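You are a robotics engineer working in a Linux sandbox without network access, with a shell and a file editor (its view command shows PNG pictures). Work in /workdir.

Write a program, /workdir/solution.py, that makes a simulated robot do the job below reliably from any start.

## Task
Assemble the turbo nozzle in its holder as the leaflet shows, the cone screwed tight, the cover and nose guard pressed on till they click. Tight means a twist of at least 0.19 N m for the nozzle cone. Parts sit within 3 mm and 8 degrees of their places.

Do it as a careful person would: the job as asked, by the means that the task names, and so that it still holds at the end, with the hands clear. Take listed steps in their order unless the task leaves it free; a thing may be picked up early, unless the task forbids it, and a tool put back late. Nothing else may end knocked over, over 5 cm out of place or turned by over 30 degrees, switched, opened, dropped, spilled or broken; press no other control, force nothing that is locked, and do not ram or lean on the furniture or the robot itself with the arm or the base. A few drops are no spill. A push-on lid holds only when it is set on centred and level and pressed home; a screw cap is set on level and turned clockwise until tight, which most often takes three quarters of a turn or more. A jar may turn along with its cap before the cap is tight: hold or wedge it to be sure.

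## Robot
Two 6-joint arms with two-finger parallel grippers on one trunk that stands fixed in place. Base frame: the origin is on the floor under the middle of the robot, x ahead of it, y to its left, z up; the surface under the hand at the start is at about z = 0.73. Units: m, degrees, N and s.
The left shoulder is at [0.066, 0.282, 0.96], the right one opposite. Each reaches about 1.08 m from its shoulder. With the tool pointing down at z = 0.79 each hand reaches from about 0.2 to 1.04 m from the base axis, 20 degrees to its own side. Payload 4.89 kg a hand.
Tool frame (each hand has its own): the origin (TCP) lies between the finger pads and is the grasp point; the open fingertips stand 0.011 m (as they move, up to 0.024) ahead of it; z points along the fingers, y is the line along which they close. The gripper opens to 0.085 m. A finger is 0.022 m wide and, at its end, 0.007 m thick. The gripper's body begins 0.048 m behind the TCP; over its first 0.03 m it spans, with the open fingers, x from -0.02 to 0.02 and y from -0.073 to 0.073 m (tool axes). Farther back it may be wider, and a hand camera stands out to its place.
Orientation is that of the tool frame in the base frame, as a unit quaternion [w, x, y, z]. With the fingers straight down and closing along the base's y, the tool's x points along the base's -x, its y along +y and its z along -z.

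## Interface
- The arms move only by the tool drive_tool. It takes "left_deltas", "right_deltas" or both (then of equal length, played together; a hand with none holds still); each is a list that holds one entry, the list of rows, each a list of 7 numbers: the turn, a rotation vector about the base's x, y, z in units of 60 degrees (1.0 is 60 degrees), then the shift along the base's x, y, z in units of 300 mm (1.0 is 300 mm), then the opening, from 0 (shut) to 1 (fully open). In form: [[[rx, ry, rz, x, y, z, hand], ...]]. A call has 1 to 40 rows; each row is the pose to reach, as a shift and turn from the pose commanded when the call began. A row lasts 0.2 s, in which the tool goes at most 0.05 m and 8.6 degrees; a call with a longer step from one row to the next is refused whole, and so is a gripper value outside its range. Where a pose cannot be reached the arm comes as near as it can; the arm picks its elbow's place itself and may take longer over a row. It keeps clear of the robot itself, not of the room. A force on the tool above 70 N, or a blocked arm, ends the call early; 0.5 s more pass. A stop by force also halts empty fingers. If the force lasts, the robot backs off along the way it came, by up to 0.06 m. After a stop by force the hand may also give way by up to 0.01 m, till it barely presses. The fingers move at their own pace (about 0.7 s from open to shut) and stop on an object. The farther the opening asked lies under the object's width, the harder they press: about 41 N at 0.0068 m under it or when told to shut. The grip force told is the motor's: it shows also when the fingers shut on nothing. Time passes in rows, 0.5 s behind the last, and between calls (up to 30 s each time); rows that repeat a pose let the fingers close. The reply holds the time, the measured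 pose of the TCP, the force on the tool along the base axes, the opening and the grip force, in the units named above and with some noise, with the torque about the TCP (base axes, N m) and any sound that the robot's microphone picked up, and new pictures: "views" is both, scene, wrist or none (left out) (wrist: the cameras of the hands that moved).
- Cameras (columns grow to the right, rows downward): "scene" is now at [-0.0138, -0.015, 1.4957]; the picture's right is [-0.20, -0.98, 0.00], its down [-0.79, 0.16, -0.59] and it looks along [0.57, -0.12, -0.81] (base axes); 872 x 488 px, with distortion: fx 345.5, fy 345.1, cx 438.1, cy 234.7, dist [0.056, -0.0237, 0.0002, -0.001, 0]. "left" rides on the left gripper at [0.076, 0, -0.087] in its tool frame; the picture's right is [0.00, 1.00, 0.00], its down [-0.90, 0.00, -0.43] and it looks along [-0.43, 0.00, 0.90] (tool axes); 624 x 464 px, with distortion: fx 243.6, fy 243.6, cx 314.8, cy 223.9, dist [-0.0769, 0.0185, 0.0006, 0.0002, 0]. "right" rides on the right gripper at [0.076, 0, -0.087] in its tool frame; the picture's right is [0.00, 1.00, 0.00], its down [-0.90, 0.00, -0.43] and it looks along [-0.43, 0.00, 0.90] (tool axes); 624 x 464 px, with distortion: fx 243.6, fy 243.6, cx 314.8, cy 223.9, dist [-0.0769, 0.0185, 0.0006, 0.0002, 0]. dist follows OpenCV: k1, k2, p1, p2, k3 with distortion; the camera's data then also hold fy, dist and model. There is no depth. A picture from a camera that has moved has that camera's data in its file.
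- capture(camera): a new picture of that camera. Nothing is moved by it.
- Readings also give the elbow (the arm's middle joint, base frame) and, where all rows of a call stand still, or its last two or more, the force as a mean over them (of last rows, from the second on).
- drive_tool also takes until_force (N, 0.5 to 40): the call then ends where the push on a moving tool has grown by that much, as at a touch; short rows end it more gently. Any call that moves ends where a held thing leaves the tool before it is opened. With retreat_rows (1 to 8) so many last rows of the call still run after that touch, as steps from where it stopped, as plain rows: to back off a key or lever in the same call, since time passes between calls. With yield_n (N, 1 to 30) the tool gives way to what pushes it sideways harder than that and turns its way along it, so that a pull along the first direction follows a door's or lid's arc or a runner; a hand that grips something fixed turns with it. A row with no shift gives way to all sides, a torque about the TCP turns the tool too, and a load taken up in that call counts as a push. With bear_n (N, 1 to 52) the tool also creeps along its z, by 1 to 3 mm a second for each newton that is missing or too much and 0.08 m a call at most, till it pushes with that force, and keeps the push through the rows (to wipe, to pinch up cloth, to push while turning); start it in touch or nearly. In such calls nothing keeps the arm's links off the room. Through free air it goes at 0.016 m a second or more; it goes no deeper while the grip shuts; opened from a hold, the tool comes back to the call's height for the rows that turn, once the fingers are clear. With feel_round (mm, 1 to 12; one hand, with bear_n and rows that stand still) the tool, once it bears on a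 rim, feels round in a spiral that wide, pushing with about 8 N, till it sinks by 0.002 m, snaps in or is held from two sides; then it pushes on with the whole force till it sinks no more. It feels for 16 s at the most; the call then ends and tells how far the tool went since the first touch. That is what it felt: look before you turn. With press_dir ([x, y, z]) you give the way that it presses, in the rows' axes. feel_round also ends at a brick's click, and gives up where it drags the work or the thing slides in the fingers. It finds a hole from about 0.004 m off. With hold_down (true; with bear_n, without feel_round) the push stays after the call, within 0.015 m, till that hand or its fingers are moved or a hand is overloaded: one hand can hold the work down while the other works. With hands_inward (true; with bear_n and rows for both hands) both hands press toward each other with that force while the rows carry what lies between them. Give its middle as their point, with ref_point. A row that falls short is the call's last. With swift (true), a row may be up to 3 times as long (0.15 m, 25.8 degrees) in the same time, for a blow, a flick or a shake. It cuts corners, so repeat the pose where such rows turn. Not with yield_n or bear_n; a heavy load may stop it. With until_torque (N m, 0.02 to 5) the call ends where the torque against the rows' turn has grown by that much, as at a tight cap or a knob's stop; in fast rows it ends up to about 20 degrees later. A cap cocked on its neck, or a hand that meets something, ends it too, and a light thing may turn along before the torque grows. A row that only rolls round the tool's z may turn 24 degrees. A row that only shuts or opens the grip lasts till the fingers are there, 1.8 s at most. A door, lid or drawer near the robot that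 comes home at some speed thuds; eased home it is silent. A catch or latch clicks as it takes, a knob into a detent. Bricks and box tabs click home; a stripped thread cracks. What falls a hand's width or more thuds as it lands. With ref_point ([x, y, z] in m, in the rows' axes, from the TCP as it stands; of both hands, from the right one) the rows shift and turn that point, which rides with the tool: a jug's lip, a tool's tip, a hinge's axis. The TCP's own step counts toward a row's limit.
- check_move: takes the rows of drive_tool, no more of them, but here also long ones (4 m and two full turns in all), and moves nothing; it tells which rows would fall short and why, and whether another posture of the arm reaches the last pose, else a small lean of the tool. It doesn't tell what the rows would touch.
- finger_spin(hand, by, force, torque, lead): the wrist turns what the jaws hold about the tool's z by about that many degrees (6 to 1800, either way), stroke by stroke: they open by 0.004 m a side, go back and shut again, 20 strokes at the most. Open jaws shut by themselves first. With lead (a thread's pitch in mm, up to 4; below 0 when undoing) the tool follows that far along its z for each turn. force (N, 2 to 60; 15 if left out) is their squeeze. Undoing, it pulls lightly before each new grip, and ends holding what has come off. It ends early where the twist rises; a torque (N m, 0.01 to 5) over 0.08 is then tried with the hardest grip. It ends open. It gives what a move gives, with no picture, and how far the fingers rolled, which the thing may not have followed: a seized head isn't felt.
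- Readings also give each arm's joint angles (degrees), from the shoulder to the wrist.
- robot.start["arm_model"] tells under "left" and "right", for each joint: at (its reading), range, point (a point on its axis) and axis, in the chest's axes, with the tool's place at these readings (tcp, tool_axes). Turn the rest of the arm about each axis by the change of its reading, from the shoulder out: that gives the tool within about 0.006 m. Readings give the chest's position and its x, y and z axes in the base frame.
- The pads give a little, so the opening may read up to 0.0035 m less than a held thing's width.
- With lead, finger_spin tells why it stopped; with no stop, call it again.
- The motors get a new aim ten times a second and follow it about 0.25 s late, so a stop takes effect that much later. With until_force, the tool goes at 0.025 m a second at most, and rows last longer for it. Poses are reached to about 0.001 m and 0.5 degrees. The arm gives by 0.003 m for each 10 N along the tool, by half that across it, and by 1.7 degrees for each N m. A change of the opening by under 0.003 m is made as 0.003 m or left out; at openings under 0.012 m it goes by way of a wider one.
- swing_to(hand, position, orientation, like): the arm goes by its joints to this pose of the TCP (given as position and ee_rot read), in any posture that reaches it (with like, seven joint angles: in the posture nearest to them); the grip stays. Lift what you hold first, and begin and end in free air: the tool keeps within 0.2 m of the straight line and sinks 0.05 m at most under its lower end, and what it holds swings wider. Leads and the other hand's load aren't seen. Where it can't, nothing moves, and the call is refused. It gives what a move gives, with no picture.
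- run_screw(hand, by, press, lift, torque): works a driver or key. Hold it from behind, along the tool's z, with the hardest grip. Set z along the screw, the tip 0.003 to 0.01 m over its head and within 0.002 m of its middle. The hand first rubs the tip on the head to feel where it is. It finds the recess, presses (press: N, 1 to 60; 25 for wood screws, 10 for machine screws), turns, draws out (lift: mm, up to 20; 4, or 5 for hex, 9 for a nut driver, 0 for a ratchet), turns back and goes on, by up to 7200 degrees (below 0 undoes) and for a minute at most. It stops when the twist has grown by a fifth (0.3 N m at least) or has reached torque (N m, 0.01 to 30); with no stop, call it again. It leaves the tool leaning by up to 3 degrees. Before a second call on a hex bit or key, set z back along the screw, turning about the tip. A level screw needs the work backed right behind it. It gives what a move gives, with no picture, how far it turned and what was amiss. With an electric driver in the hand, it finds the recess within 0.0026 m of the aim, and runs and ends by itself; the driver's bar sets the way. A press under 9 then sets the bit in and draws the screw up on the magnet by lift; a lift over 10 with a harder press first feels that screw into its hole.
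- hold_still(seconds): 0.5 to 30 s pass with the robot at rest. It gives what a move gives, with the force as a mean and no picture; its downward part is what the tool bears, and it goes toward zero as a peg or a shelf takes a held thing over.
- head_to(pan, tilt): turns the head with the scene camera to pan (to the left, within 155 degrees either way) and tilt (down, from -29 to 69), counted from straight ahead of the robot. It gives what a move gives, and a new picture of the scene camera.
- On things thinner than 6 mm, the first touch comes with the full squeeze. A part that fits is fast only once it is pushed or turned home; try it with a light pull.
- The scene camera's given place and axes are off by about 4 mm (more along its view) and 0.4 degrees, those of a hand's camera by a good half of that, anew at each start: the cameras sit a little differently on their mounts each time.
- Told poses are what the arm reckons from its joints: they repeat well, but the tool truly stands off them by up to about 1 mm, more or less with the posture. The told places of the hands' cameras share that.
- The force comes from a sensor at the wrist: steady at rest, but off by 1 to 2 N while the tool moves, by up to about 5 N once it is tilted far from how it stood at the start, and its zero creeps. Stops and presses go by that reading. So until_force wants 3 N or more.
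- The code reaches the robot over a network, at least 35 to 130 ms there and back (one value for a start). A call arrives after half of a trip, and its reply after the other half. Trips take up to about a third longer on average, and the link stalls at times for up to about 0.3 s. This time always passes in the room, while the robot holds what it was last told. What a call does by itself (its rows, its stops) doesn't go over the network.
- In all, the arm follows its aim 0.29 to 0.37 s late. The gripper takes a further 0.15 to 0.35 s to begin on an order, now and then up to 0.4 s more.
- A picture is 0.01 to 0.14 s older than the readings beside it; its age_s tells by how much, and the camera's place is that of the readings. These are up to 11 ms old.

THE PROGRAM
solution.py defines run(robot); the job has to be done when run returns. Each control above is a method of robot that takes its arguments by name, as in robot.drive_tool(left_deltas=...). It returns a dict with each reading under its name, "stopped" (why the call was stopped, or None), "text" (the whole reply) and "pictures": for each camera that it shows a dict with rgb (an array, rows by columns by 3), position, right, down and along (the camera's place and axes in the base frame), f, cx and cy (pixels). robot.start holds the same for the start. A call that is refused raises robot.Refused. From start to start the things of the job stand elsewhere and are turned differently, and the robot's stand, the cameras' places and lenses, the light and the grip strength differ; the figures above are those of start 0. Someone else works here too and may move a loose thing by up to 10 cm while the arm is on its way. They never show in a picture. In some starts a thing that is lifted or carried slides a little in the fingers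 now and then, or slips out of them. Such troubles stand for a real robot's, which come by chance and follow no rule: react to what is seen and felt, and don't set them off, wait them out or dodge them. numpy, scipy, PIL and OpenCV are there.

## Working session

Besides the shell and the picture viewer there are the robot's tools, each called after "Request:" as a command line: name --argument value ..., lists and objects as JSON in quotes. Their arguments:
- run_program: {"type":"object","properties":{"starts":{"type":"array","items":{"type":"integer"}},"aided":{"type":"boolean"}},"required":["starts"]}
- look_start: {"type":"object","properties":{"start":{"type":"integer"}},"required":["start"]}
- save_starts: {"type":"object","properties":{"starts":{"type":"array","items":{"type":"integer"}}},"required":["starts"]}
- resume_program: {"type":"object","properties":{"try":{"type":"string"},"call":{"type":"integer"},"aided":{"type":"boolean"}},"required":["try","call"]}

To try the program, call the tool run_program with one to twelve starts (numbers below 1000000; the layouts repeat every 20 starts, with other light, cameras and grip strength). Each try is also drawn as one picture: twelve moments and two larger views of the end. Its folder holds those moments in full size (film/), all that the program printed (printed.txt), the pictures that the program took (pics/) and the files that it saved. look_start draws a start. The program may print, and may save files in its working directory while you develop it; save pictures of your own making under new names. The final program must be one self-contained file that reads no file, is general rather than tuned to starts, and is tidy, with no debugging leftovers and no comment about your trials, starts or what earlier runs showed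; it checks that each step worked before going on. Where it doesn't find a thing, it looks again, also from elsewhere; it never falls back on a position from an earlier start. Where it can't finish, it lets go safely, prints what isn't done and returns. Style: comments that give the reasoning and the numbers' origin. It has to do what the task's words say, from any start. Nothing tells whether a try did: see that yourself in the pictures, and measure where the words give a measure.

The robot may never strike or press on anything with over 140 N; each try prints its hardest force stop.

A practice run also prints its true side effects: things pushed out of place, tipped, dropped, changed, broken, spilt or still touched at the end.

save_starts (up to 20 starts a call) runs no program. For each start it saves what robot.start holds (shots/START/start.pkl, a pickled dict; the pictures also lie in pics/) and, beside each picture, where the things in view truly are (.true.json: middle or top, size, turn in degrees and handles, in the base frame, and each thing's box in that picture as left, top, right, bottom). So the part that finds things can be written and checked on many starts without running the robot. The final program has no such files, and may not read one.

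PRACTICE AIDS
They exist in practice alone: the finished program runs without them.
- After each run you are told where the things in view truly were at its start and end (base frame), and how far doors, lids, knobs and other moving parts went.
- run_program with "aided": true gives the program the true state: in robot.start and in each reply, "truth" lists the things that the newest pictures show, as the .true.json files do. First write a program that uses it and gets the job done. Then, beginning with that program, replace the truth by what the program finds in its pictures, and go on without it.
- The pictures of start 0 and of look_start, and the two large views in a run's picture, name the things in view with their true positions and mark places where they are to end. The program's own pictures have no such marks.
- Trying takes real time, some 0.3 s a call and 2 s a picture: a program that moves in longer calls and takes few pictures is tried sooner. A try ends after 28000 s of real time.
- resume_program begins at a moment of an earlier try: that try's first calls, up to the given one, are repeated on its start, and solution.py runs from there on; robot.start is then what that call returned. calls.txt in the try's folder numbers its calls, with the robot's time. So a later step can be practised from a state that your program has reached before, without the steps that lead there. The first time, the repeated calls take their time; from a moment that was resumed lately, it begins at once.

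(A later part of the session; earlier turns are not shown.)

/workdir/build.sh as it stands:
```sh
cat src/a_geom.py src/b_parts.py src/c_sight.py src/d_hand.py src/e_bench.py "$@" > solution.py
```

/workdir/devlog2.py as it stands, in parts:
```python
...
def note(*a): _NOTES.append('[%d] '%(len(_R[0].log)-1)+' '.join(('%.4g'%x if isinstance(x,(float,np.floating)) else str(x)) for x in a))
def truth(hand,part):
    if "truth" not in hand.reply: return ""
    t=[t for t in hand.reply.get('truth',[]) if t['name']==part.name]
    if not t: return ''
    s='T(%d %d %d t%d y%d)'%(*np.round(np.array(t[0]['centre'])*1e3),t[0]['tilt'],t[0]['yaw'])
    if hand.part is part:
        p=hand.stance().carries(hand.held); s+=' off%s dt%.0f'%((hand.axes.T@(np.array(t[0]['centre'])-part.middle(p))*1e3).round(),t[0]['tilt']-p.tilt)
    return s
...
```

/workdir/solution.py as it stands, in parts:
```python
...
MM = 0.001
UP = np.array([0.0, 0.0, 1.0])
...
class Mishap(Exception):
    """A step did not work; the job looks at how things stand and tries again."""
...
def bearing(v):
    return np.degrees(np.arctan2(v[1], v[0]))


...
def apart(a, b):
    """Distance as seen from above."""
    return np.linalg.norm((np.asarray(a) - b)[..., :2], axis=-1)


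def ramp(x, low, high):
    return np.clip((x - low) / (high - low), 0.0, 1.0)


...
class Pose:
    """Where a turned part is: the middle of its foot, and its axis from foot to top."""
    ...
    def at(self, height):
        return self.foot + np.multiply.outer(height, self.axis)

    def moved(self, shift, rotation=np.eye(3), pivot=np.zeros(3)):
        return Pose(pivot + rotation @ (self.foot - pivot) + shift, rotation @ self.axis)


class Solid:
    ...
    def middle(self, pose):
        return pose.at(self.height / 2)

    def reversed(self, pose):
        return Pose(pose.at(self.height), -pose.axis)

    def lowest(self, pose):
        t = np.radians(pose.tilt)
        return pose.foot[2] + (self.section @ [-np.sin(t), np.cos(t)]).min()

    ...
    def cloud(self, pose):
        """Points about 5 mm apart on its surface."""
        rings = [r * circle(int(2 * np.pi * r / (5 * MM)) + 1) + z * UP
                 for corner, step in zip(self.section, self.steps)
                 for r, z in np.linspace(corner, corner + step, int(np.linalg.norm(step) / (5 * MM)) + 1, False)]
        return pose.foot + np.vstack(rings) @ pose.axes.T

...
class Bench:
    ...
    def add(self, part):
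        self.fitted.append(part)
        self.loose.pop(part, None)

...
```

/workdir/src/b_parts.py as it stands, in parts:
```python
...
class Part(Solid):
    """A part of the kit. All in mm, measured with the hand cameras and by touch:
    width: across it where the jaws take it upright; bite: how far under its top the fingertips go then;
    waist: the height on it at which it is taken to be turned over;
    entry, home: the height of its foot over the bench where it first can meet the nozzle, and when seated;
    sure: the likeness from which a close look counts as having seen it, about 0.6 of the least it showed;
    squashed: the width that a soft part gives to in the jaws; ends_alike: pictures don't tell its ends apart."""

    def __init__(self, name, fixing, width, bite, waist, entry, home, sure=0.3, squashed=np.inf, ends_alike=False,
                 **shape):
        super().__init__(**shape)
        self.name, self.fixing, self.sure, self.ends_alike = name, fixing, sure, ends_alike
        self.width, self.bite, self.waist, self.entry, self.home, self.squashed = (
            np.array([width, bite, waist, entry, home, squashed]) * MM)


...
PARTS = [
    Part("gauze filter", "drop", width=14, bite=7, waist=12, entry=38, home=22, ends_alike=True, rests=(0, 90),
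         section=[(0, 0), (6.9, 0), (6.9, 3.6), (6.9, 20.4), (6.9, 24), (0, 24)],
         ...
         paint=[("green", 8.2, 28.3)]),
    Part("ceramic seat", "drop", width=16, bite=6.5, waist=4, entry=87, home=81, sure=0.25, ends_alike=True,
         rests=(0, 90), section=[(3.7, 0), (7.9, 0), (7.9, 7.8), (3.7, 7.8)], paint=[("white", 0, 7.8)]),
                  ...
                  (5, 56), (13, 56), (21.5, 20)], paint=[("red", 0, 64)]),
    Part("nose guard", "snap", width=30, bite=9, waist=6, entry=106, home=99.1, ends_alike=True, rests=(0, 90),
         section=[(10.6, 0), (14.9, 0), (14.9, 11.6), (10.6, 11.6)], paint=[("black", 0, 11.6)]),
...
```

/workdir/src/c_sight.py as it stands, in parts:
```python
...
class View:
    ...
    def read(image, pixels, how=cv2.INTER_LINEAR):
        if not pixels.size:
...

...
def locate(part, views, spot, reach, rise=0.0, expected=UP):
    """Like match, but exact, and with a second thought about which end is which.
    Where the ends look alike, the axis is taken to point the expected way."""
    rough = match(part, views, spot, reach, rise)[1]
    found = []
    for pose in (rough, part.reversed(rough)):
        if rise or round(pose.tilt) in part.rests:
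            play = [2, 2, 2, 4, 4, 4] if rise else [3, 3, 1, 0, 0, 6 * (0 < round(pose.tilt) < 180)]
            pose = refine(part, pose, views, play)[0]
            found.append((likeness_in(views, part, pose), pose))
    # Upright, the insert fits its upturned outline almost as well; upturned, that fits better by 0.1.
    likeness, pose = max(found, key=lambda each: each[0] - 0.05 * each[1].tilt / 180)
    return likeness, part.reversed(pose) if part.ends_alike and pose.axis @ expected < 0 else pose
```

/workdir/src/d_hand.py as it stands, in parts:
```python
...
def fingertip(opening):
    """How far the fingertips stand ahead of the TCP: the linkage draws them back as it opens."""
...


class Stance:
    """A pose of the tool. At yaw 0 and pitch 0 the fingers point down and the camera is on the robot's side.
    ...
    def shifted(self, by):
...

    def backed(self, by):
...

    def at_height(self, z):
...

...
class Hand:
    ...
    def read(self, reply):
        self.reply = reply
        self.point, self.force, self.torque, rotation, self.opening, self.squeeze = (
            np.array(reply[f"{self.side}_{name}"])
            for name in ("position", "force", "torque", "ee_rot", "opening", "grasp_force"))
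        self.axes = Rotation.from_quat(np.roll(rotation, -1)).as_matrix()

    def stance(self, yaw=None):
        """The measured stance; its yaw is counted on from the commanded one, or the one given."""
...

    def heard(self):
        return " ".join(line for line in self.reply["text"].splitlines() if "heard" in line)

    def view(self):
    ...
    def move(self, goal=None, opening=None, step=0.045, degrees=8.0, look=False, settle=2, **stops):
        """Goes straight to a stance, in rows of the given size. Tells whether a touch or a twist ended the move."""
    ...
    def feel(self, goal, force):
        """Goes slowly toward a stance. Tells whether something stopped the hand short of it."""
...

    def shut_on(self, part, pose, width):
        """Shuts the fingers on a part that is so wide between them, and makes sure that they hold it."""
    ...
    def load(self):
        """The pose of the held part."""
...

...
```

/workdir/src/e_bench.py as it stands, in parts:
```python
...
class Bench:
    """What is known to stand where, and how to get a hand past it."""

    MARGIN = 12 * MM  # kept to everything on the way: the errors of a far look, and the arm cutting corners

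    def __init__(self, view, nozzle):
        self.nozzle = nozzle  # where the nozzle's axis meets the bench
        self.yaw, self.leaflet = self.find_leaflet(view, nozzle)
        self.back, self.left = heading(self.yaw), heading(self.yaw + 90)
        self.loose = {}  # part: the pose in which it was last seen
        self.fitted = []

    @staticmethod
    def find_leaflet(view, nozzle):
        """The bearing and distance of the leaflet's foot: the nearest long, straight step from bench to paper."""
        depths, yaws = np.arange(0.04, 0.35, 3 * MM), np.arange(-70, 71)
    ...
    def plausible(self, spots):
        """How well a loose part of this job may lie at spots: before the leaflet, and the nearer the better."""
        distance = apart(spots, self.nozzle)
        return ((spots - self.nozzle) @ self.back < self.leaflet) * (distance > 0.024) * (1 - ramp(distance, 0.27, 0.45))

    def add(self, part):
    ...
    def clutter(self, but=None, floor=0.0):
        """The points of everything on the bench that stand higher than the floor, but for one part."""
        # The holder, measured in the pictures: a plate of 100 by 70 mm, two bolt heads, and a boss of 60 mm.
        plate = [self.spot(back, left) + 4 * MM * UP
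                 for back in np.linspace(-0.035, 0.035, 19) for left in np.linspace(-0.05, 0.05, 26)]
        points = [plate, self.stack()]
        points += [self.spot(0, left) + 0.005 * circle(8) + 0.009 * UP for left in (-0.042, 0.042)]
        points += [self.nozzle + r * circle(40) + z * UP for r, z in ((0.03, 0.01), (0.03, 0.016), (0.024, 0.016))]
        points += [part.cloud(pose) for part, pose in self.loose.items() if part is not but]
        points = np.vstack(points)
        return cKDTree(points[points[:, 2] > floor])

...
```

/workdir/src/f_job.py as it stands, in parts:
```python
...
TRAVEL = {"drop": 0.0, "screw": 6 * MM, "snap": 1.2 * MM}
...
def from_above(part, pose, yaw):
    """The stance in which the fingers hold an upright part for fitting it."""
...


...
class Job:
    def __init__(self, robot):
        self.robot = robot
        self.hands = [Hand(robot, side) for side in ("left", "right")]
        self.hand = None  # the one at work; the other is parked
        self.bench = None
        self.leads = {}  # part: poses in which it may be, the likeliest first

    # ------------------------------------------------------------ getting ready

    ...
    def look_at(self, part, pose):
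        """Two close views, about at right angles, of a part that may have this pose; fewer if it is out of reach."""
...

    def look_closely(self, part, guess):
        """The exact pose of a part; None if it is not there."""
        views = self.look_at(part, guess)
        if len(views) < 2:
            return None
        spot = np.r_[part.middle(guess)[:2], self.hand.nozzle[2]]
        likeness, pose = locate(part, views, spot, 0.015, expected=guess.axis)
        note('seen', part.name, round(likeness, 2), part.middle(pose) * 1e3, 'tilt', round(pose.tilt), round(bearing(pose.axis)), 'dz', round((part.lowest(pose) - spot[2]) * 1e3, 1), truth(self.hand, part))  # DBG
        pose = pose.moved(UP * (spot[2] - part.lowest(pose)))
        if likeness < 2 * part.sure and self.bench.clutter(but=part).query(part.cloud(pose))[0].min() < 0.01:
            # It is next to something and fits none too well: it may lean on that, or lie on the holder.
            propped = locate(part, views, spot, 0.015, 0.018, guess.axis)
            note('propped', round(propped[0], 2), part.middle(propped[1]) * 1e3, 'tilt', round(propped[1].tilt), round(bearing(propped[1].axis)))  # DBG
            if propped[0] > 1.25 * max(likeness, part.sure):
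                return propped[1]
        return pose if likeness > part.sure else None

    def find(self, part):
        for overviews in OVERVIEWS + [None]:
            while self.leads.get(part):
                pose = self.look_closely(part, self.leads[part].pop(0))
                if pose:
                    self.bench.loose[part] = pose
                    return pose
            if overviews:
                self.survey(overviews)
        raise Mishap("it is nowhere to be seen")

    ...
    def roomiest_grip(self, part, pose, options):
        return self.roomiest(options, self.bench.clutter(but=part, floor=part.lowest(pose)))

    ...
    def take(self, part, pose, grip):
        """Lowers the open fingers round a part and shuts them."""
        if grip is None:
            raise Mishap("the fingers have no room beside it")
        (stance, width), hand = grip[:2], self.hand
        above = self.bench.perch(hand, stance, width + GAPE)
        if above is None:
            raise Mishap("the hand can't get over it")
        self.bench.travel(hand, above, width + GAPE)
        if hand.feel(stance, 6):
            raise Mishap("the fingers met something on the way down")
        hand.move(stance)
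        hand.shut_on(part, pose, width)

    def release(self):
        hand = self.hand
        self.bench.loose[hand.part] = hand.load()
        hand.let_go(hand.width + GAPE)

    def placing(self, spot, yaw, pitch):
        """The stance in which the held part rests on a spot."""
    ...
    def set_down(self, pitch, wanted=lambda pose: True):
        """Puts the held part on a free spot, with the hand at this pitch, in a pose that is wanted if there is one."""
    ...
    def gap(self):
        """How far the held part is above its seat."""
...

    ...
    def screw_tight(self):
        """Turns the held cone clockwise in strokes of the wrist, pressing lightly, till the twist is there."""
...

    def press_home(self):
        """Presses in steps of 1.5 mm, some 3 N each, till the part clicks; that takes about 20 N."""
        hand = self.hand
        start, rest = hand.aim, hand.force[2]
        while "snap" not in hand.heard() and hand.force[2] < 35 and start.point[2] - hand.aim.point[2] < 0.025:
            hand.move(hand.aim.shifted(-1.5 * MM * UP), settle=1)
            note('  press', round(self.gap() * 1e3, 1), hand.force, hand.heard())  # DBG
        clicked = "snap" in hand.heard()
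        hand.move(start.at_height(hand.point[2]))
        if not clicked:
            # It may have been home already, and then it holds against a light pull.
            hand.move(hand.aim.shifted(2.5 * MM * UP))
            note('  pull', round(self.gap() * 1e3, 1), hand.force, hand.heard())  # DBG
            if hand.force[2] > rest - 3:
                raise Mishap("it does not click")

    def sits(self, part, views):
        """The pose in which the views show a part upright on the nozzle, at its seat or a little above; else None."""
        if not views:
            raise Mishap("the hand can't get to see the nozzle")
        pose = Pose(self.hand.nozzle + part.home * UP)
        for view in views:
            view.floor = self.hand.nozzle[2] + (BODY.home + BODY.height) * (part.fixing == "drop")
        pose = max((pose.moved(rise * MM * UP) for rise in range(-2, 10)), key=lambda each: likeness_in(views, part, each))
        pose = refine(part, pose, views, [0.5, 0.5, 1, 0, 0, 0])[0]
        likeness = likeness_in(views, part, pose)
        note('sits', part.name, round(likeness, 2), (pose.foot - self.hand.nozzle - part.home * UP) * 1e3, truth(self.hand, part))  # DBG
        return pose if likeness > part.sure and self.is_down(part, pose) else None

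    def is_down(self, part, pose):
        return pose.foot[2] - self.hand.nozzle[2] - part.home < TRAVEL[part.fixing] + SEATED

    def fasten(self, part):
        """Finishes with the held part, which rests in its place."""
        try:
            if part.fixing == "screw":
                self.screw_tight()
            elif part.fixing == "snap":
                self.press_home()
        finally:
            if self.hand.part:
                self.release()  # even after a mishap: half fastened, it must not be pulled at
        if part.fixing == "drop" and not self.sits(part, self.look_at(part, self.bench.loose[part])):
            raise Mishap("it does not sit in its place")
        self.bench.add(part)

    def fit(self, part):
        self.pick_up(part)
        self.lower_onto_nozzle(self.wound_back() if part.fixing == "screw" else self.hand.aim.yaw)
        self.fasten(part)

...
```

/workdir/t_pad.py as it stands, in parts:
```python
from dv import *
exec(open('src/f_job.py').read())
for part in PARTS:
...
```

```bash
cd /workdir && cat devlog2.py chaos.py dv.py sm.py lg.py; ls runs | tail -30
```

```text
# ---- development harness ----
import pickle as _pk
_NOTES=[]; _R=[None]
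np.set_printoptions(precision=2,suppress=True,linewidth=250,legacy='1.25')
def note(*a): _NOTES.append('[%d] '%(len(_R[0].log)-1)+' '.join(('%.4g'%x if isinstance(x,(float,np.floating)) else str(x)) for x in a))
def truth(hand,part):
    if "truth" not in hand.reply: return ""
    t=[t for t in hand.reply.get('truth',[]) if t['name']==part.name]
    if not t: return ''
    s='T(%d %d %d t%d y%d)'%(*np.round(np.array(t[0]['centre'])*1e3),t[0]['tilt'],t[0]['yaw'])
    if hand.part is part:
        p=hand.stance().carries(hand.held); s+=' off%s dt%.0f'%((hand.axes.T@(np.array(t[0]['centre'])-part.middle(p))*1e3).round(),t[0]['tilt']-p.tilt)
    return s
class _Log:
    def __init__(s,r): s._r=r; s.start=r.start; s.Refused=r.Refused; s.log=[('start',{},r.start)]
    def __getattr__(s,n):
        f=getattr(s._r,n)
        def g(**k):
            try: v=f(**k)
            except s.Refused as e:
                s.log.append((n,k,{'refused':str(e)})); note('REFUSED',e); raise
            s.log.append((n,k,v))
            h=[l for l in v['text'].split('\n') if 'heard' in l]
            if h and 'snap' not in h[0]: note('SOUND',h)
            return v
        return g
_run0=run
def run(robot):
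    r=_R[0]=_Log(robot)
    try: _run0(r)
    except Exception:
        import traceback; e=traceback.format_exc(); note(e); print('CRASH',e.strip().split('\n')[-1])
    finally:
        _pk.dump(r.log,open('log.pkl','wb')); open('notes.txt','w').write('\n'.join(_NOTES)+'\n')
# ---- development only: lets go of parts on purpose, to exercise the recoveries ----
_rng=[None]; _plan=[]; _phase=['']
_drive=Hand.drive
def _chaos_drive(self,path,look,stops):
    for p in _plan:
        if self.part and self.part.name==p[0] and _phase[0]==p[1] and (len(path)>8 or p[1]=='hover'):
            _plan.remove(p)
            k=int(len(path)*p[2]); note('FORCED',p,k,len(path))
            if k: _drive(self,path[:k],False,stops)
            self.asked=self.opening+.008
            _drive(self,path[k:k+4] or path[-1:],False,{})
            _drive(self,[self.aim]*3,False,{})
    return _drive(self,path,look,stops)
Hand.drive=_chaos_drive
_lower=Job.lower_onto_nozzle
def _chaos_lower(self,yaw):
    h=self.hand
    for p in _plan:
        if h.part.name==p[0] and p[1] in('far','near','beside'):
            _plan.remove(p); b=self.bench; r=_rng[0]
            if p[1]=='far':
                for t in range(200):
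                    spot=b.spot(r.uniform(.05,b.leaflet-.03),r.uniform(-.15,.15))
                    st=self.placing(spot+UP*.01,bearing(spot-h.shoulder),-25)
                    if b.room(h,st.shifted(UP*.02),.04,b.clutter(but=h.part))>.012 and b.room(h,st,.04,b.clutter(but=h.part))>0: break
            elif p[1]=='near':
                st=self.placing(b.nozzle+heading(r.uniform(0,360))*(h.part.radius+r.uniform(.024,.035))+UP*.04,yaw,0)
            else:
                st=self.placing(b.nozzle+heading(r.uniform(0,360))*r.uniform(.003,.009)+UP*(h.part.entry+.006),yaw,0)
            note('FORCED',p,st.point)
            b.travel(h,st); h.move(opening=h.opening+.008)
    _phase[0]='travel'
    try: return _lower(self,yaw)
    finally: _phase[0]=''
Job.lower_onto_nozzle=_chaos_lower
_allow=Job.allow_for_sliding
def _chaos_allow(self): _allow(self); _phase[0]='hover'
Job.allow_for_sliding=_chaos_allow
_run1=run
def run(robot):
    r=_rng[0]=np.random.default_rng(int(robot.start['pictures']['scene']['rgb'].sum()))
    for i in r.choice(7,NCHAOS,replace=False):
        _plan.append((PARTS[i].name,str(r.choice(MODES)),round(r.uniform(.3,.9),2)))
    _run1(robot)
NCHAOS=4; MODES=['travel','hover','far','near','beside']
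import pickle,json,glob,time,sys
for f in ('a_geom','b_parts','c_sight','d_hand','e_bench'): exec(open(f'/workdir/src/{f}.py').read())
import vis
np.set_printoptions(precision=2,suppress=True,linewidth=220)
LAY=json.load(open('/workdir/layouts.json'))
FLANGE=BODY.home
PN={p.name.split()[-1]:p for p in PARTS}
def hview(d,h,err=np.zeros(6)):
    p=d['pictures'][h]; ax=camera_axes(p)
    return View(p,np.array(d[h+'_position'])+ax@MOUNT_AXES.T@MOUNT_PLACE,ax,FINGER_ROW).nudged(err)
def overlay(v,solid,pose,half=None,n=300,c=None):
    c=solid.middle(pose) if c is None else c; half=half or .8*max(solid.height,2*solid.radius)
    u=v.project(c); r=half/v.pixel(c); k=n/2/r
    M=np.array([[k,0,n/2-k*u[0]],[0,k,n/2-k*u[1]]])
    im=cv2.warpAffine(vis.gam(v.lens['rgb'][:,:,::-1].copy(),.75),M,(n,n),flags=cv2.INTER_CUBIC)
    for q in v.outline(solid,pose)[1]: cv2.circle(im,tuple(np.round((M[:,:2]@q+M[:,2])).astype(int).tolist()),1,(255,0,255),-1)
    return im
def label(im,t): cv2.putText(im,t,(3,14),0,.45,(0,255,0),1); return im
import re
def calib(run):
    e={}
    for l in open(f'runs/{run}/notes.txt'):
        m=re.match(r'\[\d+\] calibrated (\w+) \d+ \[.*?\] \[(.*?)\] \[(.*?)\] \[(.*?)\]',l)
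        if m: e[m[1]]=np.r_[np.array(m[3].split(),float)*1e-3,np.radians(np.array(m[4].split(),float))]; e[m[1]+'_n']=np.array(m[2].split(),float)*1e-3
    return e
def lastviews(log,i,E,n=2):
    vs=[]
    while len(vs)<n:
        d=log[i][2]
        for h in d.get('pictures',{}):
            if h in E: vs.append(hview(d,h,E[h])); hh=h
        i-=1
    return vs[::-1],E[hh+'_n']
def records(pat,kind):
    for d_ in sorted(glob.glob(f'runs/{pat}*')):
        run=d_.split('/')[1]; log=None
        for l in open(f'runs/{run}/notes.txt'):
            m=re.match(r'\[(\d+)\] '+kind,l)
            if m:
                if log is None: log=pickle.load(open(f'runs/{run}/log.pkl','rb')); E=calib(run)
                yield run,log,E,int(m[1]),l.strip()
import sys,glob,re
# short summary of the unusual notes of runs
for pat in sys.argv[1:]:
  for d in sorted(glob.glob(f'runs/{pat}*')):
    try: L=[l for l in open(d+'/notes.txt').read().split('\n') if l]
    except FileNotFoundError: continue
    print('==',d,L[-1].split()[0])
    for l in L:
        w=l.split()
        if len(w)<2: continue
        k=w[1] if l.startswith('[') else 'tb'
        show=k in('FORCED','tb','MISHAP','SOUND','REFUSED','askew','propped','pull','Traceback')
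        if k=='slid':
            m=re.search(r'off\[(.*?)\] dt(\S+)',l); s=float(re.search(r'[a-z] (-?[\d.]+) ',l)[1])
            show=s>2.1 or (m and (max(abs(float(x)) for x in m[1].split())>2 or abs(float(m[2]))>3))
        if k=='bears': show='[0. 0. 0.]' not in l
        if k=='sits': show=float(re.search(r'[a-z] (-?[\d.]+) ',l)[1])<.45
        if k=='seen':
            m=re.search(r'seen (.*?) ([\d.]+) \[(.*?)\] tilt (\d+).*T\((\S+) (\S+) (\S+) t(\d+)',l)
            if m:
                c=[float(x) for x in m[3].split()]
                show=max(abs(c[i]-float(m[5+i])) for i in range(3))>2.6 or abs((int(m[4])-int(m[8])+90)%180-90)>5 or float(m[2])<.22
            else: show='T(' not in l and any('T(' in x for x in L)
        if k=='MISHAP' and 'slipped' in l and any('FORCED' in x for x in L[max(0,L.index(l)-3):L.index(l)]): show=False
        if k=='askew': show=float(re.search(r'[a-z] (-?[\d.]+) ',l)[1])>.22
        if k=='sits': show=.19<float(re.search(r'[a-z] (-?[\d.]+) ',l)[1])<.45 or ('cone' in l or 'cover' in l or 'guard' in l) and float(re.search(r'[a-z] (-?[\d.]+) ',l)[1])>.14
        if k=='slid' and 'seat' in l: show=False
        if k=='propped': show=float(w[2])>.22
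        if k=='FORCED': l=l[:l.index(')')+1]
        if show: print('  ',l[:170])
import pickle,sys,numpy as np,glob
np.set_printoptions(precision=1,suppress=True,linewidth=220)
log=pickle.load(open(glob.glob(f'runs/{sys.argv[1]}*/log.pkl')[0],'rb'))
for i in range(int(sys.argv[2]),int(sys.argv[3])+1):
    n,k,d=log[i]
    h='left' if 'left_deltas' in k else 'right'
    rows=k.get(h+'_deltas',[[]])[0]
    if 'refused' in d: print(i,n,d); continue
    print(i,n,h,len(rows),np.array(rows[-1])*[60,60,60,300,300,300,85] if rows else '',{a:b for a,b in k.items() if 'deltas' not in a and a!='views'},'t',d['time_s'],np.array(d[h+'_position'])*1e3,'op',d[h+'_opening'],d[h+'_grasp_force'],'F',d[h+'_force'],'Tz',d[h+'_torque'][2],d['stopped'] or '',[l for l in d['text'].split('\n') if 'heard' in l] or '')
028_start26
029_start26
030_start22
030_start23
031_start40
031_start41
031_start44
031_start45
031_start46
031_start47
031_start48
031_start49
031_start50
031_start51
032_start49
032_start52
032_start53
032_start54
032_start55
032_start56
033_start49
033_start52
033_start57
033_start58
033_start59
033_start60
033_start61
033_start62
034_start44
035_start44
```

```bash
cd /workdir && cat dev_close.py; python3 -c "
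import json,collections
L=json.load(open('layouts.json'))
print(type(L), list(L.items())[0] if isinstance(L,dict) else L[0])
" | cut -c1-1500; cat runs/035_start44/notes.txt | cut -c1-160 | tail -40
```

```text
def _close(job,part,tag):
    pose=job.find(part); h=job.hand; b=job.bench
    for k,(elev,d,at) in enumerate(((55,.045,1),(35,.052,.5))):
        c=part.middle(pose)+UP*part.height*(at-.5); best=None
        for yaw in range(-120,121,20):
            st=Stance(np.zeros(3),yaw,-45)
            eye=c+d*(np.sin(np.radians(elev))*UP-np.cos(np.radians(elev))*heading(yaw))
            eye[2]=max(eye[2],BENCH+.036)
            st=st.shifted(eye-st.axes@MOUNT_PLACE)
            r=b.room(h,st,.06,b.clutter(but=part),landing=True)
            if best is None or r>best[0]+.002: best=r,st
        b.travel(h,best[1].shifted(UP*.05),.06); h.move(best[1],step=.01,look=True)
        note('close',part.name,tag,best[0],truth(h,part))
        h.move(best[1].shifted(UP*.05))
def _exp(self):
    for part in (PARTS[3],PARTS[0],PARTS[6]):
      try:
        self.pick_up(part); self.set_down(0)
        _close(self,part,'up')
        for _ in range(8):
            self.leads[part]=[self.bench.loose[part]]
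            pose=self.find(part); t=[t for t in self.hand.reply['truth'] if t['name']==part.name][0]
            if t['tilt']>170: break
            if t['tilt']<10 and pose.tilt<90: pose=part.reversed(pose)
            self.stand_up(part,pose)
        self.leads[part]=[self.bench.loose[part]]
        _close(self,part,'down')
      except Mishap as e: note('MISHAP',e); self.free_hand()
Job.assemble=_exp
<class 'list'> {'gauze filter': {'centre': [0.414, -0.038, 0.742], 'yaw': -161.0, 'tilt': 0}, 'swirl insert': {'centre': [0.383, -0.12, 0.741], 'yaw': 163.0, 'tilt': 0}, 'rotor': {'centre': [0.672, 0.041, 0.748], 'yaw': -49.0, 'tilt': 0}, 'ceramic seat': {'centre': [0.731, -0.209, 0.734], 'yaw': 115.0, 'tilt': 0}, 'nozzle cone': {'centre': [0.526, -0.151, 0.749], 'yaw': -177.0, 'tilt': 102}, 'nozzle cover': {'centre': [0.634, -0.228, 0.752], 'yaw': 144.0, 'tilt': 102}, 'nose guard': {'centre': [0.403, 0.029, 0.736], 'yaw': -118.0, 'tilt': 0}, 'nozzle inlet body': {'centre': [0.605, -0.07, 0.751], 'yaw': -90.0, 'tilt': 0}}
[103] survey rotor [(0.57, array([654., 135.]), 0)] T(655 135 748 t0 y-106)
[103] survey nose guard [(0.66, array([746., -59.]), 0), (0.33, array([674.,  23.]), 90)] T(749 -60 736 t0 y172)
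[103] survey ceramic seat [(0.51, array([571., -24.]), 0), (0.28, array([802.,  99.]), 90)] T(573 -23 734 t180 y9)
[103] survey nozzle cone [(0.35, array([798., 112.]), 102), (0.28, array([810., 109.]), 102)] T(806 110 749 t102 y-114)
[106] seen gauze filter 0.78 [617.05 152.17 742.87] tilt 0 0 dz 0.3 T(617 152 742 t0 y29)
[110] shut gauze filter 0.0141 29.3 [-0.5 -0.3  1.7]
[115] touch [593.73  77.95 771.93] 0 0 -0.02866 [-0.6 -0.4  1. ]
[119] seen gauze filter 0.79 [593.7   77.5  742.79] tilt 0 0 dz 0.2 T(594 78 742 t0 y29)
[122] close gauze filter up 0.04779 T(594 78 742 t0 y29)
[127] close gauze filter up 0.0268 T(594 78 742 t0 y29)
[131] seen gauze filter 0.78 [593.86  77.41 742.93] tilt 0 0 dz 0.3 T(594 78 742 t0 y29)
[131] turning (0, -40, 50)
[136] shut gauze filter 0.0141 24.1 [ 0.3  1.6 -0.7]
[143] touch [601.35  65.14 755.43] -60 50 -0.3317 [-0.4 -1.6  3.2]
[148] seen gauze filter 0.59 [592.35  77.08 737.53] tilt 90 119 dz 0 T(593 77 737 t90 y30)
[148] turning (-61, -40, 50)
[153] shut gauze filter 0.0141 24.5 [ 0.9  0.5 -0.6]
[160] touch [593.96  58.25 751.6 ] -90 50 2.295 [-0.6 -0.1  2.1]
[165] seen gauze filter 0.78 [594.22  77.41 742.85] tilt 0 0 dz 0.3 T(594 78 742 t180 y54)
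[167] seen gauze filter 0.77 [594.21  77.69 742.96] tilt 0 0 dz 0.4 T(594 78 742 t180 y54)
[170] close gauze filter down 0.04755 T(594 78 742 t180 y54)
[175] close gauze filter down 0.0265 T(594 78 742 t180 y54)
[180] seen nose guard 0.65 [748.75 -60.37 736.43] tilt 0 0 dz 0.3 T(749 -60 736 t0 y172)
[184] shut nose guard 0.0296 33.2 [0.3 0.5 0.1]
[189] touch [515.43  26.56 756.53] 0 0 0.071 [0.4 0.4 0.1]
[193] seen nose guard 0.7 [515.17  26.57 736.07] tilt 0 0 dz -0.1 T(515 27 736 t0 y172)
[196] close nose guard up 0.03848 T(515 27 736 t0 y172)
[201] close nose guard up 0.02487 T(515 27 736 t0 y172)
[205] seen nose guard 0.7 [515.01  26.7  736.64] tilt 0 0 dz 0.5 T(515 27 736 t0 y172)
[205] turning (0, -40, 50)
[210] shut nose guard 0.0296 27.2 [-0.3  0.8  0. ]
[217] touch [535.72  26.56 755.61] 0 50 -0.8053 [-0.4  0.6  0. ]
[222] seen nose guard 0.64 [514.56  26.56 744.73] tilt 90 180 dz -0.5 T(515 27 745 t90 y90)
[222] turning (0, -40, 50)
[227] shut nose guard 0.0296 33.1 [ 0.   0.3 -0.7]
[234] touch [525.95  26.56 755.04] 0 50 0.4583 [-0.1  0.3 -0.3]
[239] seen nose guard 0.71 [514.38  26.66 736.83] tilt 0 0 dz 0.7 T(514 27 736 t180 y8)
[241] seen nose guard 0.72 [514.19  26.6  736.68] tilt 0 0 dz 0.5 T(514 27 736 t180 y8)
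[244] close nose guard down 0.03848 T(514 27 736 t180 y8)
[249] close nose guard down 0.02565 T(514 27 736 t180 y8)
```

```bash
cd /workdir && python3 -c "
import json,collections
L=json.load(open('layouts.json'))
for n in L[0]: print(n,collections.Counter(l[n]['tilt'] for l in L if n in l))
"; grep -h "press\|pull" runs/031_start4[0145]/notes.txt | cut -c1-120 | head -80
```

```text
gauze filter Counter({0: 20})
swirl insert Counter({0: 20})
rotor Counter({0: 20})
ceramic seat Counter({0: 20})
nozzle cone Counter({102: 20})
nozzle cover Counter({102: 20})
nose guard Counter({0: 20})
nozzle inlet body Counter({0: 20})
[194]   press 0.8 [1.  0.7 7.8] 
[195]   press 0.7 [-0.8  0.2 11.2] 
[196]   press 0.6 [-0.6 -0.3 14.7] 
[197]   press 0.7 [ 0.1 -1.  16.4] 
[198]   press -0.5 [-1.4 -1.4 19.5] heard: snap
[214]   press 1.1 [-0.1  0.8  2.5] 
[215]   press 1 [-0.7  0.6  6.4] 
[216]   press 1 [-1.   0.2  8.9] 
[217]   press 0.9 [-0.2 -0.4 12.8] 
[218]   press 1 [-2.  -0.4 15.2] 
[219]   press -0.1 [-2.3 -1.5 19. ] heard: snap
[202]   press 1.5 [-0.1 -0.8  2.5] 
[203]   press 1.4 [-1.  -1.   6.9] 
[204]   press 1.3 [-0.9 -1.1  8.9] 
[205]   press 1.3 [ 0.1 -1.3 12.6] 
[206]   press 1.2 [-2.1 -1.6 15.3] 
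[207]   press 1.1 [-1.4 -2.  19.2] 
[208]   press 0.1 [-1.5 -2.1 18.7] heard: snap
[224]   press 1.3 [ 1.1 -0.2  2.2] 
[225]   press 1.2 [ 0.1 -0.2  6.4] 
[226]   press 1.2 [-0.2 -0.8  8.3] 
[227]   press 1.1 [-1.  -1.2 12.3] 
[228]   press 1 [ 0.3 -1.1 14.1] 
[229]   press -0.1 [-2.4 -1.4 16.9] heard: snap
[198]   press 1 [0.8 1.  2.1] 
[199]   press 1 [0.2 0.6 6.1] 
[200]   press 0.9 [-0.1  0.6  7.7] 
[201]   press 1 [-0.6 -0.4 11.6] 
[202]   press 0.9 [-1.7 -0.9 13.4] 
[203]   press 0.8 [-0.2 -0.4 17.2] 
[204]   press 0.8 [-2.1 -1.3 18.9] 
[205]   press -0.2 [-3.3 -1.3 21.2] heard: snap
[221]   press 0 [-0.2  0.5  3.5] 
[222]   press -0 [-0.2  0.2  5.5] 
[223]   press -0.1 [-0.4  0.   7.2] 
[224]   press -0.4 [-0.5 -0.2 10.4] 
[225]   press -0.4 [-0.1 -0.8 12.9] 
[226]   press -1.5 [-1.8 -0.2 14.9] heard: snap
[233]   press 0.9 [-0.1  0.5  2.5] 
[234]   press 0.8 [-0.7  0.3  5.9] 
[235]   press 0.8 [-1.5 -0.1  8.2] 
[236]   press 0.7 [-2.4 -0.4 11.7] 
[237]   press 0.7 [-2.9 -0.4 14.2] 
[238]   press 1 [-3.4 -1.1 17.6] 
[239]   press 0.9 [-2.6 -1.3 18.9] 
[240]   press -0.1 [-3.3  0.  21.3] heard: snap
[257]   press 1.1 [-0.8  0.4  3.7] 
[258]   press 1.1 [-0.9 -0.2  5.7] 
[259]   press 1 [-1.5 -0.7  7.4] 
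[260]   press 1 [-0.8 -0.3 10.6] 
[261]   press 0.9 [-2.3 -0.6 12.9] 
[262]   press -0.1 [-3.1 -1.4 15.1] heard: snap
```

```bash
cd /workdir && cp -r src src_ctx4 && python3 - <<'E'
import re
def sub(f,a,b):
    s=open(f).read(); assert s.count(a)==1,(f,a,s.count(a)); open(f,'w').write(s.replace(a,b))
B='src/b_parts.py'; C='src/c_sight.py'; D='src/d_hand.py'; Ee='src/e_bench.py'; F='src/f_job.py'
sub(B,'''    squashed: the width that a soft part gives to in the jaws; ends_alike: pictures don't tell its ends apart."""

    def __init__(self, name, fixing, width, bite, waist, entry, home, sure=0.3, squashed=np.inf, ends_alike=False,
                 **shape):
        super().__init__(**shape)
        self.name, self.fixing, self.sure, self.ends_alike = name, fixing, sure, ends_alike''',
'''    squashed: the width that a soft part gives to in the jaws;
    ends: "same" where either may be up, "alike" where they differ too little for the pictures to show it."""

    def __init__(self, name, fixing, width, bite, waist, entry, home, sure=0.3, squashed=np.inf, ends=None, **shape):
        super().__init__(**shape)
        self.name, self.fixing, self.sure, self.ends = name, fixing, sure, ends''')
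sub(B,'home=22, ends_alike=True,','home=22, ends="same",')
sub(B,'sure=0.25, ends_alike=True,','sure=0.25, ends="same",')
sub(B,'home=99.1, ends_alike=True,','home=99.1, ends="alike",')
sub(C,'if part.ends_alike and pose.axis','if part.ends and pose.axis')
sub(Ee,'''    MARGIN = 12 * MM  # kept to everything on the way: the errors of a far look, and the arm cutting corners
''','''    MARGIN = 12 * MM  # kept to everything on the way: the errors of a far look, and the arm cutting corners
    # The holder, measured in the pictures: a plate of 100 by 70 mm, two bolt heads on it, and a boss of 60 mm.
    PLATE = 4 * MM
    BOLTS = -0.042, 0.042
''')
sub(Ee,'''        """How well a loose part of this job may lie at spots: before the leaflet, and the nearer the better."""
        distance = apart(spots, self.nozzle)
        return ((spots - self.nozzle) @ self.back < self.leaflet) * (distance > 0.024) * (1 - ramp(distance, 0.27, 0.45))
''','''        """How well a loose part of this job may lie at spots: before the leaflet, the nearer the better,
        and not where the nozzle is or a bolt head, which looks much like the seat."""
        distance = apart(spots, self.nozzle)
        free = (distance > 0.024) & ((spots - self.nozzle) @ self.back < self.leaflet)
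        for left in self.BOLTS:
            free = free & (apart(spots, self.spot(0, left)) > 0.008)
        return free * (1 - ramp(distance, 0.27, 0.45))
''')
sub(Ee,'''        # The holder, measured in the pictures: a plate of 100 by 70 mm, two bolt heads, and a boss of 60 mm.
        plate = [self.spot(back, left) + 4 * MM * UP
''','''        plate = [self.spot(back, left) + self.PLATE * UP
''')
sub(Ee,'0.009 * UP for left in (-0.042, 0.042)]','0.008 * UP for left in self.BOLTS]')
sub(F,'''        self.leads = {}  # part: poses in which it may be, the likeliest first
''','''        self.leads = {}  # part: poses in which it may be, the likeliest first
        self.tops = {}  # part with ends that look alike: the way its top pointed when it was put down
''')
s=open(F).read()
a=s.index('    def look_closely'); b=s.index('    def find(self')
s=s[:a]+'''    def look_closely(self, part, guess):
        """The exact pose of a part; None if it is not there."""
        bench, views, top = self.bench, self.look_at(part, guess), self.tops.get(part, UP)
        if len(views) < 2:
            return None
        spot = np.r_[part.middle(guess)[:2], self.hand.nozzle[2]]
        levels = np.array([0, bench.PLATE] if apart(spot, bench.nozzle) < 0.075 else [0])
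        likeness, pose = max((locate(part, views, spot + level * UP, 0.015, expected=top) for level in levels),
                             key=lambda each: each[0])
        note('seen', part.name, round(likeness, 2), part.middle(pose) * 1e3, 'tilt', round(pose.tilt), round(bearing(pose.axis)), 'dz', round((part.lowest(pose) - spot[2]) * 1e3, 1), truth(self.hand, part))  # DBG
        pose = pose.moved(UP * min(spot[2] + levels - part.lowest(pose), key=abs))
        if likeness < 2 * part.sure and bench.clutter(but=part).query(part.cloud(pose))[0].min() < 0.01:
            # It fits none too well and is next to something, so it may lean on that.
            propped = locate(part, views, spot, 0.015, 0.018, top)
            note('propped', round(propped[0], 2), part.middle(propped[1]) * 1e3, 'tilt', round(propped[1].tilt), round(bearing(propped[1].axis)))  # DBG
            if propped[0] > 1.25 * max(likeness, part.sure):
                likeness, pose = propped
        return pose if likeness > part.sure and bench.plausible(part.middle(pose)) else None

'''+s[b:]
open(F,'w').write(s)
sub(F,'floor=part.lowest(pose)))','floor=part.lowest(pose) + 1.5 * MM))')
sub(F,'''        if hand.feel(stance, 6):
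            raise Mishap("the fingers met something on the way down")
        hand.move(stance)
        hand.shut_on(part, pose, width)
''','''        if hand.feel(stance, 6):
            # A finger that ends on the holder's plate is still deep enough.
            if hand.point[2] - stance.point[2] > self.bench.PLATE + 0.5 * MM:
                raise Mishap("the fingers met something on the way down")
            stance = stance.at_height(hand.point[2] + 0.5 * MM)
        hand.move(stance)
        hand.shut_on(part, pose, width)
''')
sub(F,'''        hand = self.hand
        self.bench.loose[hand.part] = hand.load()
        hand.let_go''','''        hand = self.hand
        self.bench.loose[hand.part] = hand.load()
        if hand.part.ends == "alike":
            self.tops[hand.part] = hand.load().axis
        hand.let_go''')
s=open(F).read()
a=s.index('    def press_home'); b=s.index('    def sits(self')
s=s[:a]+'''    def press_home(self):
        """Lets go of the held part and presses on its top till it clicks. That takes up to 23 N, under which it
        might slide in the grip."""
        hand, part = self.hand, self.hand.part
        pose = Pose(hand.nozzle + (part.home + TRAVEL["snap"]) * UP)
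        opening = part.width - 0.013  # the fingertips are 7 mm thick, so they then just cover its rim
        top = Stance(pose.at(part.height), hand.aim.yaw).backed(fingertip(opening))
        self.release()
        hand.move(top.shifted(8 * MM * UP), settle=0)
        hand.move(opening=opening, settle=0)
        hand.feel(top.shifted(-4 * MM * UP), 4)
        note('  top', round((hand.point[2] - top.point[2]) * 1e3, 1), hand.opening, hand.force, hand.heard())  # DBG
        for _ in range(15):  # each step adds some 3 N
            if hand.clicked or hand.force[2] > 35:
                break
            hand.move(hand.aim.shifted(-1.5 * MM * UP), settle=1)
            note('  press', round((hand.point[2] - top.point[2]) * 1e3, 1), hand.force, hand.heard())  # DBG
        clicked = hand.clicked
        hand.move(top.shifted(8 * MM * UP))
        if not clicked and not self.is_fast(part, pose):
            if part.ends == "alike":
                hand.held = part.reversed(hand.held)  # upside down it goes on as far, but never clicks
            self.set_down(0)
            raise Mishap("it does not click")

    def is_fast(self, part, pose):
        """Takes a part on the nozzle again and tells whether it holds against a light pull."""
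        hand = self.hand
        self.take(part, pose, (from_above(part, pose, hand.aim.yaw), part.width))
        hand.move(hand.aim.shifted(0.5 * MM * UP))
        rest = hand.force[2]
        hand.move(hand.aim.shifted(2.5 * MM * UP))
        note('  pull', round(self.gap() * 1e3, 1), rest, hand.force, hand.heard())  # DBG
        return hand.force[2] < rest - 3

'''+s[b:]
open(F,'w').write(s)
sub(D,'''    def heard(self):
        return " ".join(line for line in self.reply["text"].splitlines() if "heard" in line)
''','''    def heard(self):  # DBG
        return " ".join(line for line in self.reply["text"].splitlines() if "heard" in line)  # DBG
''')
sub(D,'''        self.axes = Rotation.from_quat(np.roll(rotation, -1)).as_matrix()
''','''        self.axes = Rotation.from_quat(np.roll(rotation, -1)).as_matrix()
        self.clicked = any("heard" in line and "snap" in line for line in reply["text"].splitlines())
''')
E
sh build.sh src/f_job.py devlog2.py && python3 -c "import ast;ast.parse(open('solution.py').read())"; grep -n "heard" -r runs/031_start40/notes.txt | head -3; python3 - <<'E'
import pickle
log=pickle.load(open('/workdir/runs/031_start40/log.pkl','rb'))
print(log[198][2]['text']); print(log[198][2].keys())
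E
```

```text
65:[198]   press -0.5 [-1.4 -1.4 19.5] heard: snap
75:[219]   press -0.1 [-2.3 -1.5 19. ] heard: snap
time_s: 574.6
left_position: [0.3797, 0.5499, 1.0499]
left_ee_rot: [-0.001, -0.003, 1.0, -0.001]
left_force: [-0.2, 0.2, 0.2]
left_torque: [-0.01, -0.01, -0.01]
left_opening: 0.0604
left_grasp_force: 0.0
left_joint angles: [-44.9, -23.4, 0.0, 121.9, 98.3, 90.0, -44.6]
left_elbow: [-0.0539, 0.2961, 1.35]
right_position: [0.6049, -0.07, 0.8531]
right_ee_rot: [0.006, -0.007, 1.0, 0.003]
right_force: [-1.4, -1.4, 19.5]
right_torque: [-0.15, 0.06, 0.05]
right_opening: 0.0196
right_grasp_force: 39.8
right_joint angles: [20.7, 30.5, 0.0, 96.0, 127.1, 90.0, 20.0]
right_elbow: [0.2588, -0.337, 1.3259]
right joints allow a turn about the tool's z of: [150.0, -190.0]
chest position: [-0.0002, 0.0001, 0.9601]
chest axes: [[1.0, 0.0, 0.0005], [0.0, 1.0, 0.0], [-0.0005, 0.0, 1.0]]
head pan, tilt: [0.0, 47.9]
heard: snap
dict_keys(['stopped', 'text', 'time_s', 'left_position', 'left_ee_rot', 'left_force', 'left_torque', 'left_opening', 'left_grasp_force', 'left_joint angles', 'left_elbow', 'right_position', 'right_ee_rot', 'right_force', 'right_torque', 'right_opening', 'right_grasp_force', 'right_joint angles', 'right_elbow', "right joints allow a turn about the tool's z of", 'chest position', 'chest axes', 'head pan, tilt', 'heard', 'truth', 'pictures'])
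```

```bash
cd /workdir && python3 - <<'E'
import pickle
log=pickle.load(open('/workdir/runs/031_start40/log.pkl','rb'))
print(repr(log[198][2]['heard']), repr(log[197][2].get('heard')))
def sub(f,a,b):
    s=open(f).read(); assert s.count(a)==1,(f,a,s.count(a)); open(f,'w').write(s.replace(a,b))
D='src/d_hand.py'; F='src/f_job.py'
sub(D,'any("heard" in line and "snap" in line for line in reply["text"].splitlines())','"snap" in str(reply.get("heard"))')
s=open(F).read()
a=s.index('        clicked = hand.clicked'); b=s.index('    def sits(self')
s=s[:a]+'''        clicked = hand.clicked
        hand.move(top.shifted(8 * MM * UP))
        if not clicked:
            self.try_pull(part, pose)

    def try_pull(self, part, pose):
        """A part that did not click may have been home already; then it holds against a light pull."""
        hand = self.hand
        self.take(part, pose, (from_above(part, pose, hand.aim.yaw), part.width))
        hand.move()
        rest = hand.force[2]
        hand.move(hand.aim.shifted(2.5 * MM * UP))
        note('  pull', round(self.gap() * 1e3, 1), rest, hand.force, hand.heard())  # DBG
        if hand.force[2] > rest - 3:
            if part.ends == "alike":
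                hand.held = part.reversed(hand.held)  # upside down it goes on as far, but never clicks
            self.set_down(0)
            raise Mishap("it does not click")
        self.release()

'''+s[b:]
a=s.index('    def fasten(self'); b=s.index('    def fit(self')
s=s[:a]+'''    def fasten(self, part):
        """Finishes with the held part, which rests in its place."""
        if part.fixing == "screw":
            try:
                self.screw_tight()
            finally:
                if self.hand.part:
                    self.release()  # even after a mishap: half screwed on, it must not be pulled at
        elif part.fixing == "snap":
            self.press_home()
        else:
            self.release()
            if not self.sits(part, self.look_at(part, self.bench.loose[part])):
                raise Mishap("it does not sit in its place")
        self.bench.add(part)

'''+s[b:]
open(F,'w').write(s)
E
sh build.sh src/f_job.py devlog2.py && python3 -c "import ast;ast.parse(open('solution.py').read())"
```

```text
'snap' None
```

Request:
run_program --starts '[63,64,65,66]' --aided true

```text
start 63: the program ran to its end; ended at 706 s after 244 calls; force stops 0; side effects: none; picture: runs/036_start63/film.png
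truly, at the start (base frame, m): gauze filter middle [0.516, -0.2, 0.742], turned 157.0 degrees; swirl insert middle [0.643, -0.057, 0.741], turned 97.0 degrees; rotor middle [0.633, -0.142, 0.748], turned 40.0 degrees; ceramic seat middle [0.688, 0.015, 0.734], turned -58.0 degrees; nozzle cone middle [0.561, -0.128, 0.749], turned 33.0 degrees; nozzle cover middle [0.599, -0.245, 0.752], turned 87.0 degrees; nose guard middle [0.788, -0.028, 0.736], turned 72.0 degrees; yellow tray middle [0.705, 0.21, 0.741], turned -90.0 degrees; nozzle inlet body middle [0.705, -0.12, 0.751], turned -90.0 degrees; new piston middle [0.645, 0.485, 0.752], turned -90.0 degrees
truly, at the end (base frame, m): swirl insert middle [0.705, -0.12, 0.775], turned 100.0 degrees; rotor middle [0.705, -0.12, 0.799], turned 37.0 degrees; ceramic seat middle [0.705, -0.12, 0.815], turned -61.0 degrees; nozzle cone middle [0.705, -0.12, 0.793], turned -5.0 degrees; nozzle cover middle [0.705, -0.12, 0.804], turned -89.0 degrees; nose guard middle [0.705, -0.12, 0.836], turned 72.0 degrees; new piston middle [0.645, 0.485, 0.752], turned -90.0 degrees
The nozzle is assembled.

start 64: the program ran to its end; ended at 739 s after 253 calls; force stops 0; side effects: none; picture: runs/036_start64/film.png
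truly, at the start (base frame, m): gauze filter middle [0.564, 0.078, 0.742], turned 29.0 degrees; swirl insert middle [0.65, -0.055, 0.741], turned 82.0 degrees; rotor middle [0.655, 0.135, 0.748], turned -106.0 degrees; ceramic seat middle [0.607, 0.127, 0.734], turned 169.0 degrees; nozzle cone middle [0.806, 0.11, 0.749], turned -114.0 degrees; nozzle cover middle [0.665, -0.176, 0.752], turned 127.0 degrees; nose guard middle [0.749, -0.06, 0.736], turned 172.0 degrees; yellow tray middle [0.705, 0.36, 0.741], turned -90.0 degrees; nozzle inlet body middle [0.705, 0.03, 0.751], turned -90.0 degrees; new piston middle [0.645, 0.635, 0.752], turned -90.0 degrees
truly, at the end (base frame, m): swirl insert middle [0.705, 0.03, 0.775], turned 79.0 degrees; rotor middle [0.705, 0.03, 0.799], turned -109.0 degrees; ceramic seat middle [0.705, 0.03, 0.815], turned 180.0 degrees; nozzle cone middle [0.705, 0.03, 0.793], turned 4.0 degrees; nozzle cover middle [0.705, 0.03, 0.804], turned 91.0 degrees; nose guard middle [0.705, 0.03, 0.836], turned 173.0 degrees; new piston middle [0.645, 0.635, 0.752], turned -90.0 degrees
The nozzle is assembled.

start 65: the program ran to its end; ended at 772 s after 266 calls; force stops 0; side effects: none; picture: runs/036_start65/film.png
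truly, at the start (base frame, m): gauze filter middle [0.655, -0.058, 0.742], turned 125.0 degrees; swirl insert middle [0.858, 0.141, 0.741], turned 38.0 degrees; rotor middle [0.587, 0.002, 0.748], turned 7.0 degrees; ceramic seat middle [0.794, 0.12, 0.734], turned -178.0 degrees; nozzle cone middle [0.83, -0.142, 0.749], turned -110.0 degrees; nozzle cover middle [0.821, -0.283, 0.752], turned -76.0 degrees; nose guard middle [0.624, -0.134, 0.736], turned 69.0 degrees; yellow tray middle [0.755, 0.26, 0.741], turned -90.0 degrees; nozzle inlet body middle [0.755, -0.07, 0.751], turned -90.0 degrees
truly, at the end (base frame, m): swirl insert middle [0.755, -0.07, 0.775], turned 36.0 degrees; rotor middle [0.755, -0.07, 0.799], turned 5.0 degrees; ceramic seat middle [0.755, -0.07, 0.815], turned 180.0 degrees; nozzle cone middle [0.755, -0.07, 0.793], turned -108.0 degrees; nozzle cover middle [0.755, -0.07, 0.804], turned 68.0 degrees; nose guard middle [0.755, -0.07, 0.836], turned 69.0 degrees; new piston middle [0.695, 0.535, 0.752], turned -90.0 degrees
truly, parts that move: light switch rocker turns from -7 (shut) to 7 (open) degrees: 7 at the start, 7 to 7 on the way, 7 at the end
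The nozzle is assembled.

start 66: the program ran to its end; ended at 697 s after 238 calls; force stops 0; side effects: none; picture: runs/036_start66/film.png
truly, at the start (base frame, m): gauze filter middle [0.691, 0.112, 0.742], turned -71.0 degrees; swirl insert middle [0.666, -0.065, 0.741], turned 57.0 degrees; rotor middle [0.505, -0.305, 0.748], turned 64.0 degrees; ceramic seat middle [0.364, -0.099, 0.734], turned -67.0 degrees; nozzle cone middle [0.428, 0.065, 0.749], turned -122.0 degrees; nozzle cover middle [0.616, -0.27, 0.752], turned -48.0 degrees; nose guard middle [0.506, -0.149, 0.736], turned 31.0 degrees; yellow tray middle [0.605, 0.21, 0.741], turned -90.0 degrees; leaflet middle [0.879, 0.37, 0.863], turned -90.0 degrees; nozzle inlet body middle [0.605, -0.12, 0.751], turned -90.0 degrees; light switch rocker middle [0.984, 0.15, 1.193], turned to 7.0 degrees (shut -7.0, open 7.0); leaflet middle [0.879, -0.12, 0.863], turned -90.0 degrees; new piston middle [0.545, 0.485, 0.752], turned -90.0 degrees; rusty piston middle [0.705, 0.555, 0.752], turned -90.0 degrees
truly, at the end (base frame, m): swirl insert middle [0.605, -0.12, 0.775], turned 54.0 degrees; rotor middle [0.605, -0.12, 0.799], turned 61.0 degrees; nozzle cone middle [0.605, -0.12, 0.793], turned -145.0 degrees; nozzle cover middle [0.605, -0.12, 0.804], turned 117.0 degrees; nose guard middle [0.605, -0.12, 0.836], turned 31.0 degrees; new piston middle [0.545, 0.485, 0.752], turned -90.0 degrees; rusty piston middle [0.705, 0.555, 0.752], turned -90.0 degrees
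truly, parts that move: light switch rocker turns from -7 (shut) to 7 (open) degrees: 7 at the start, 7 to 7 on the way, 7 at the end
The nozzle is assembled.
```

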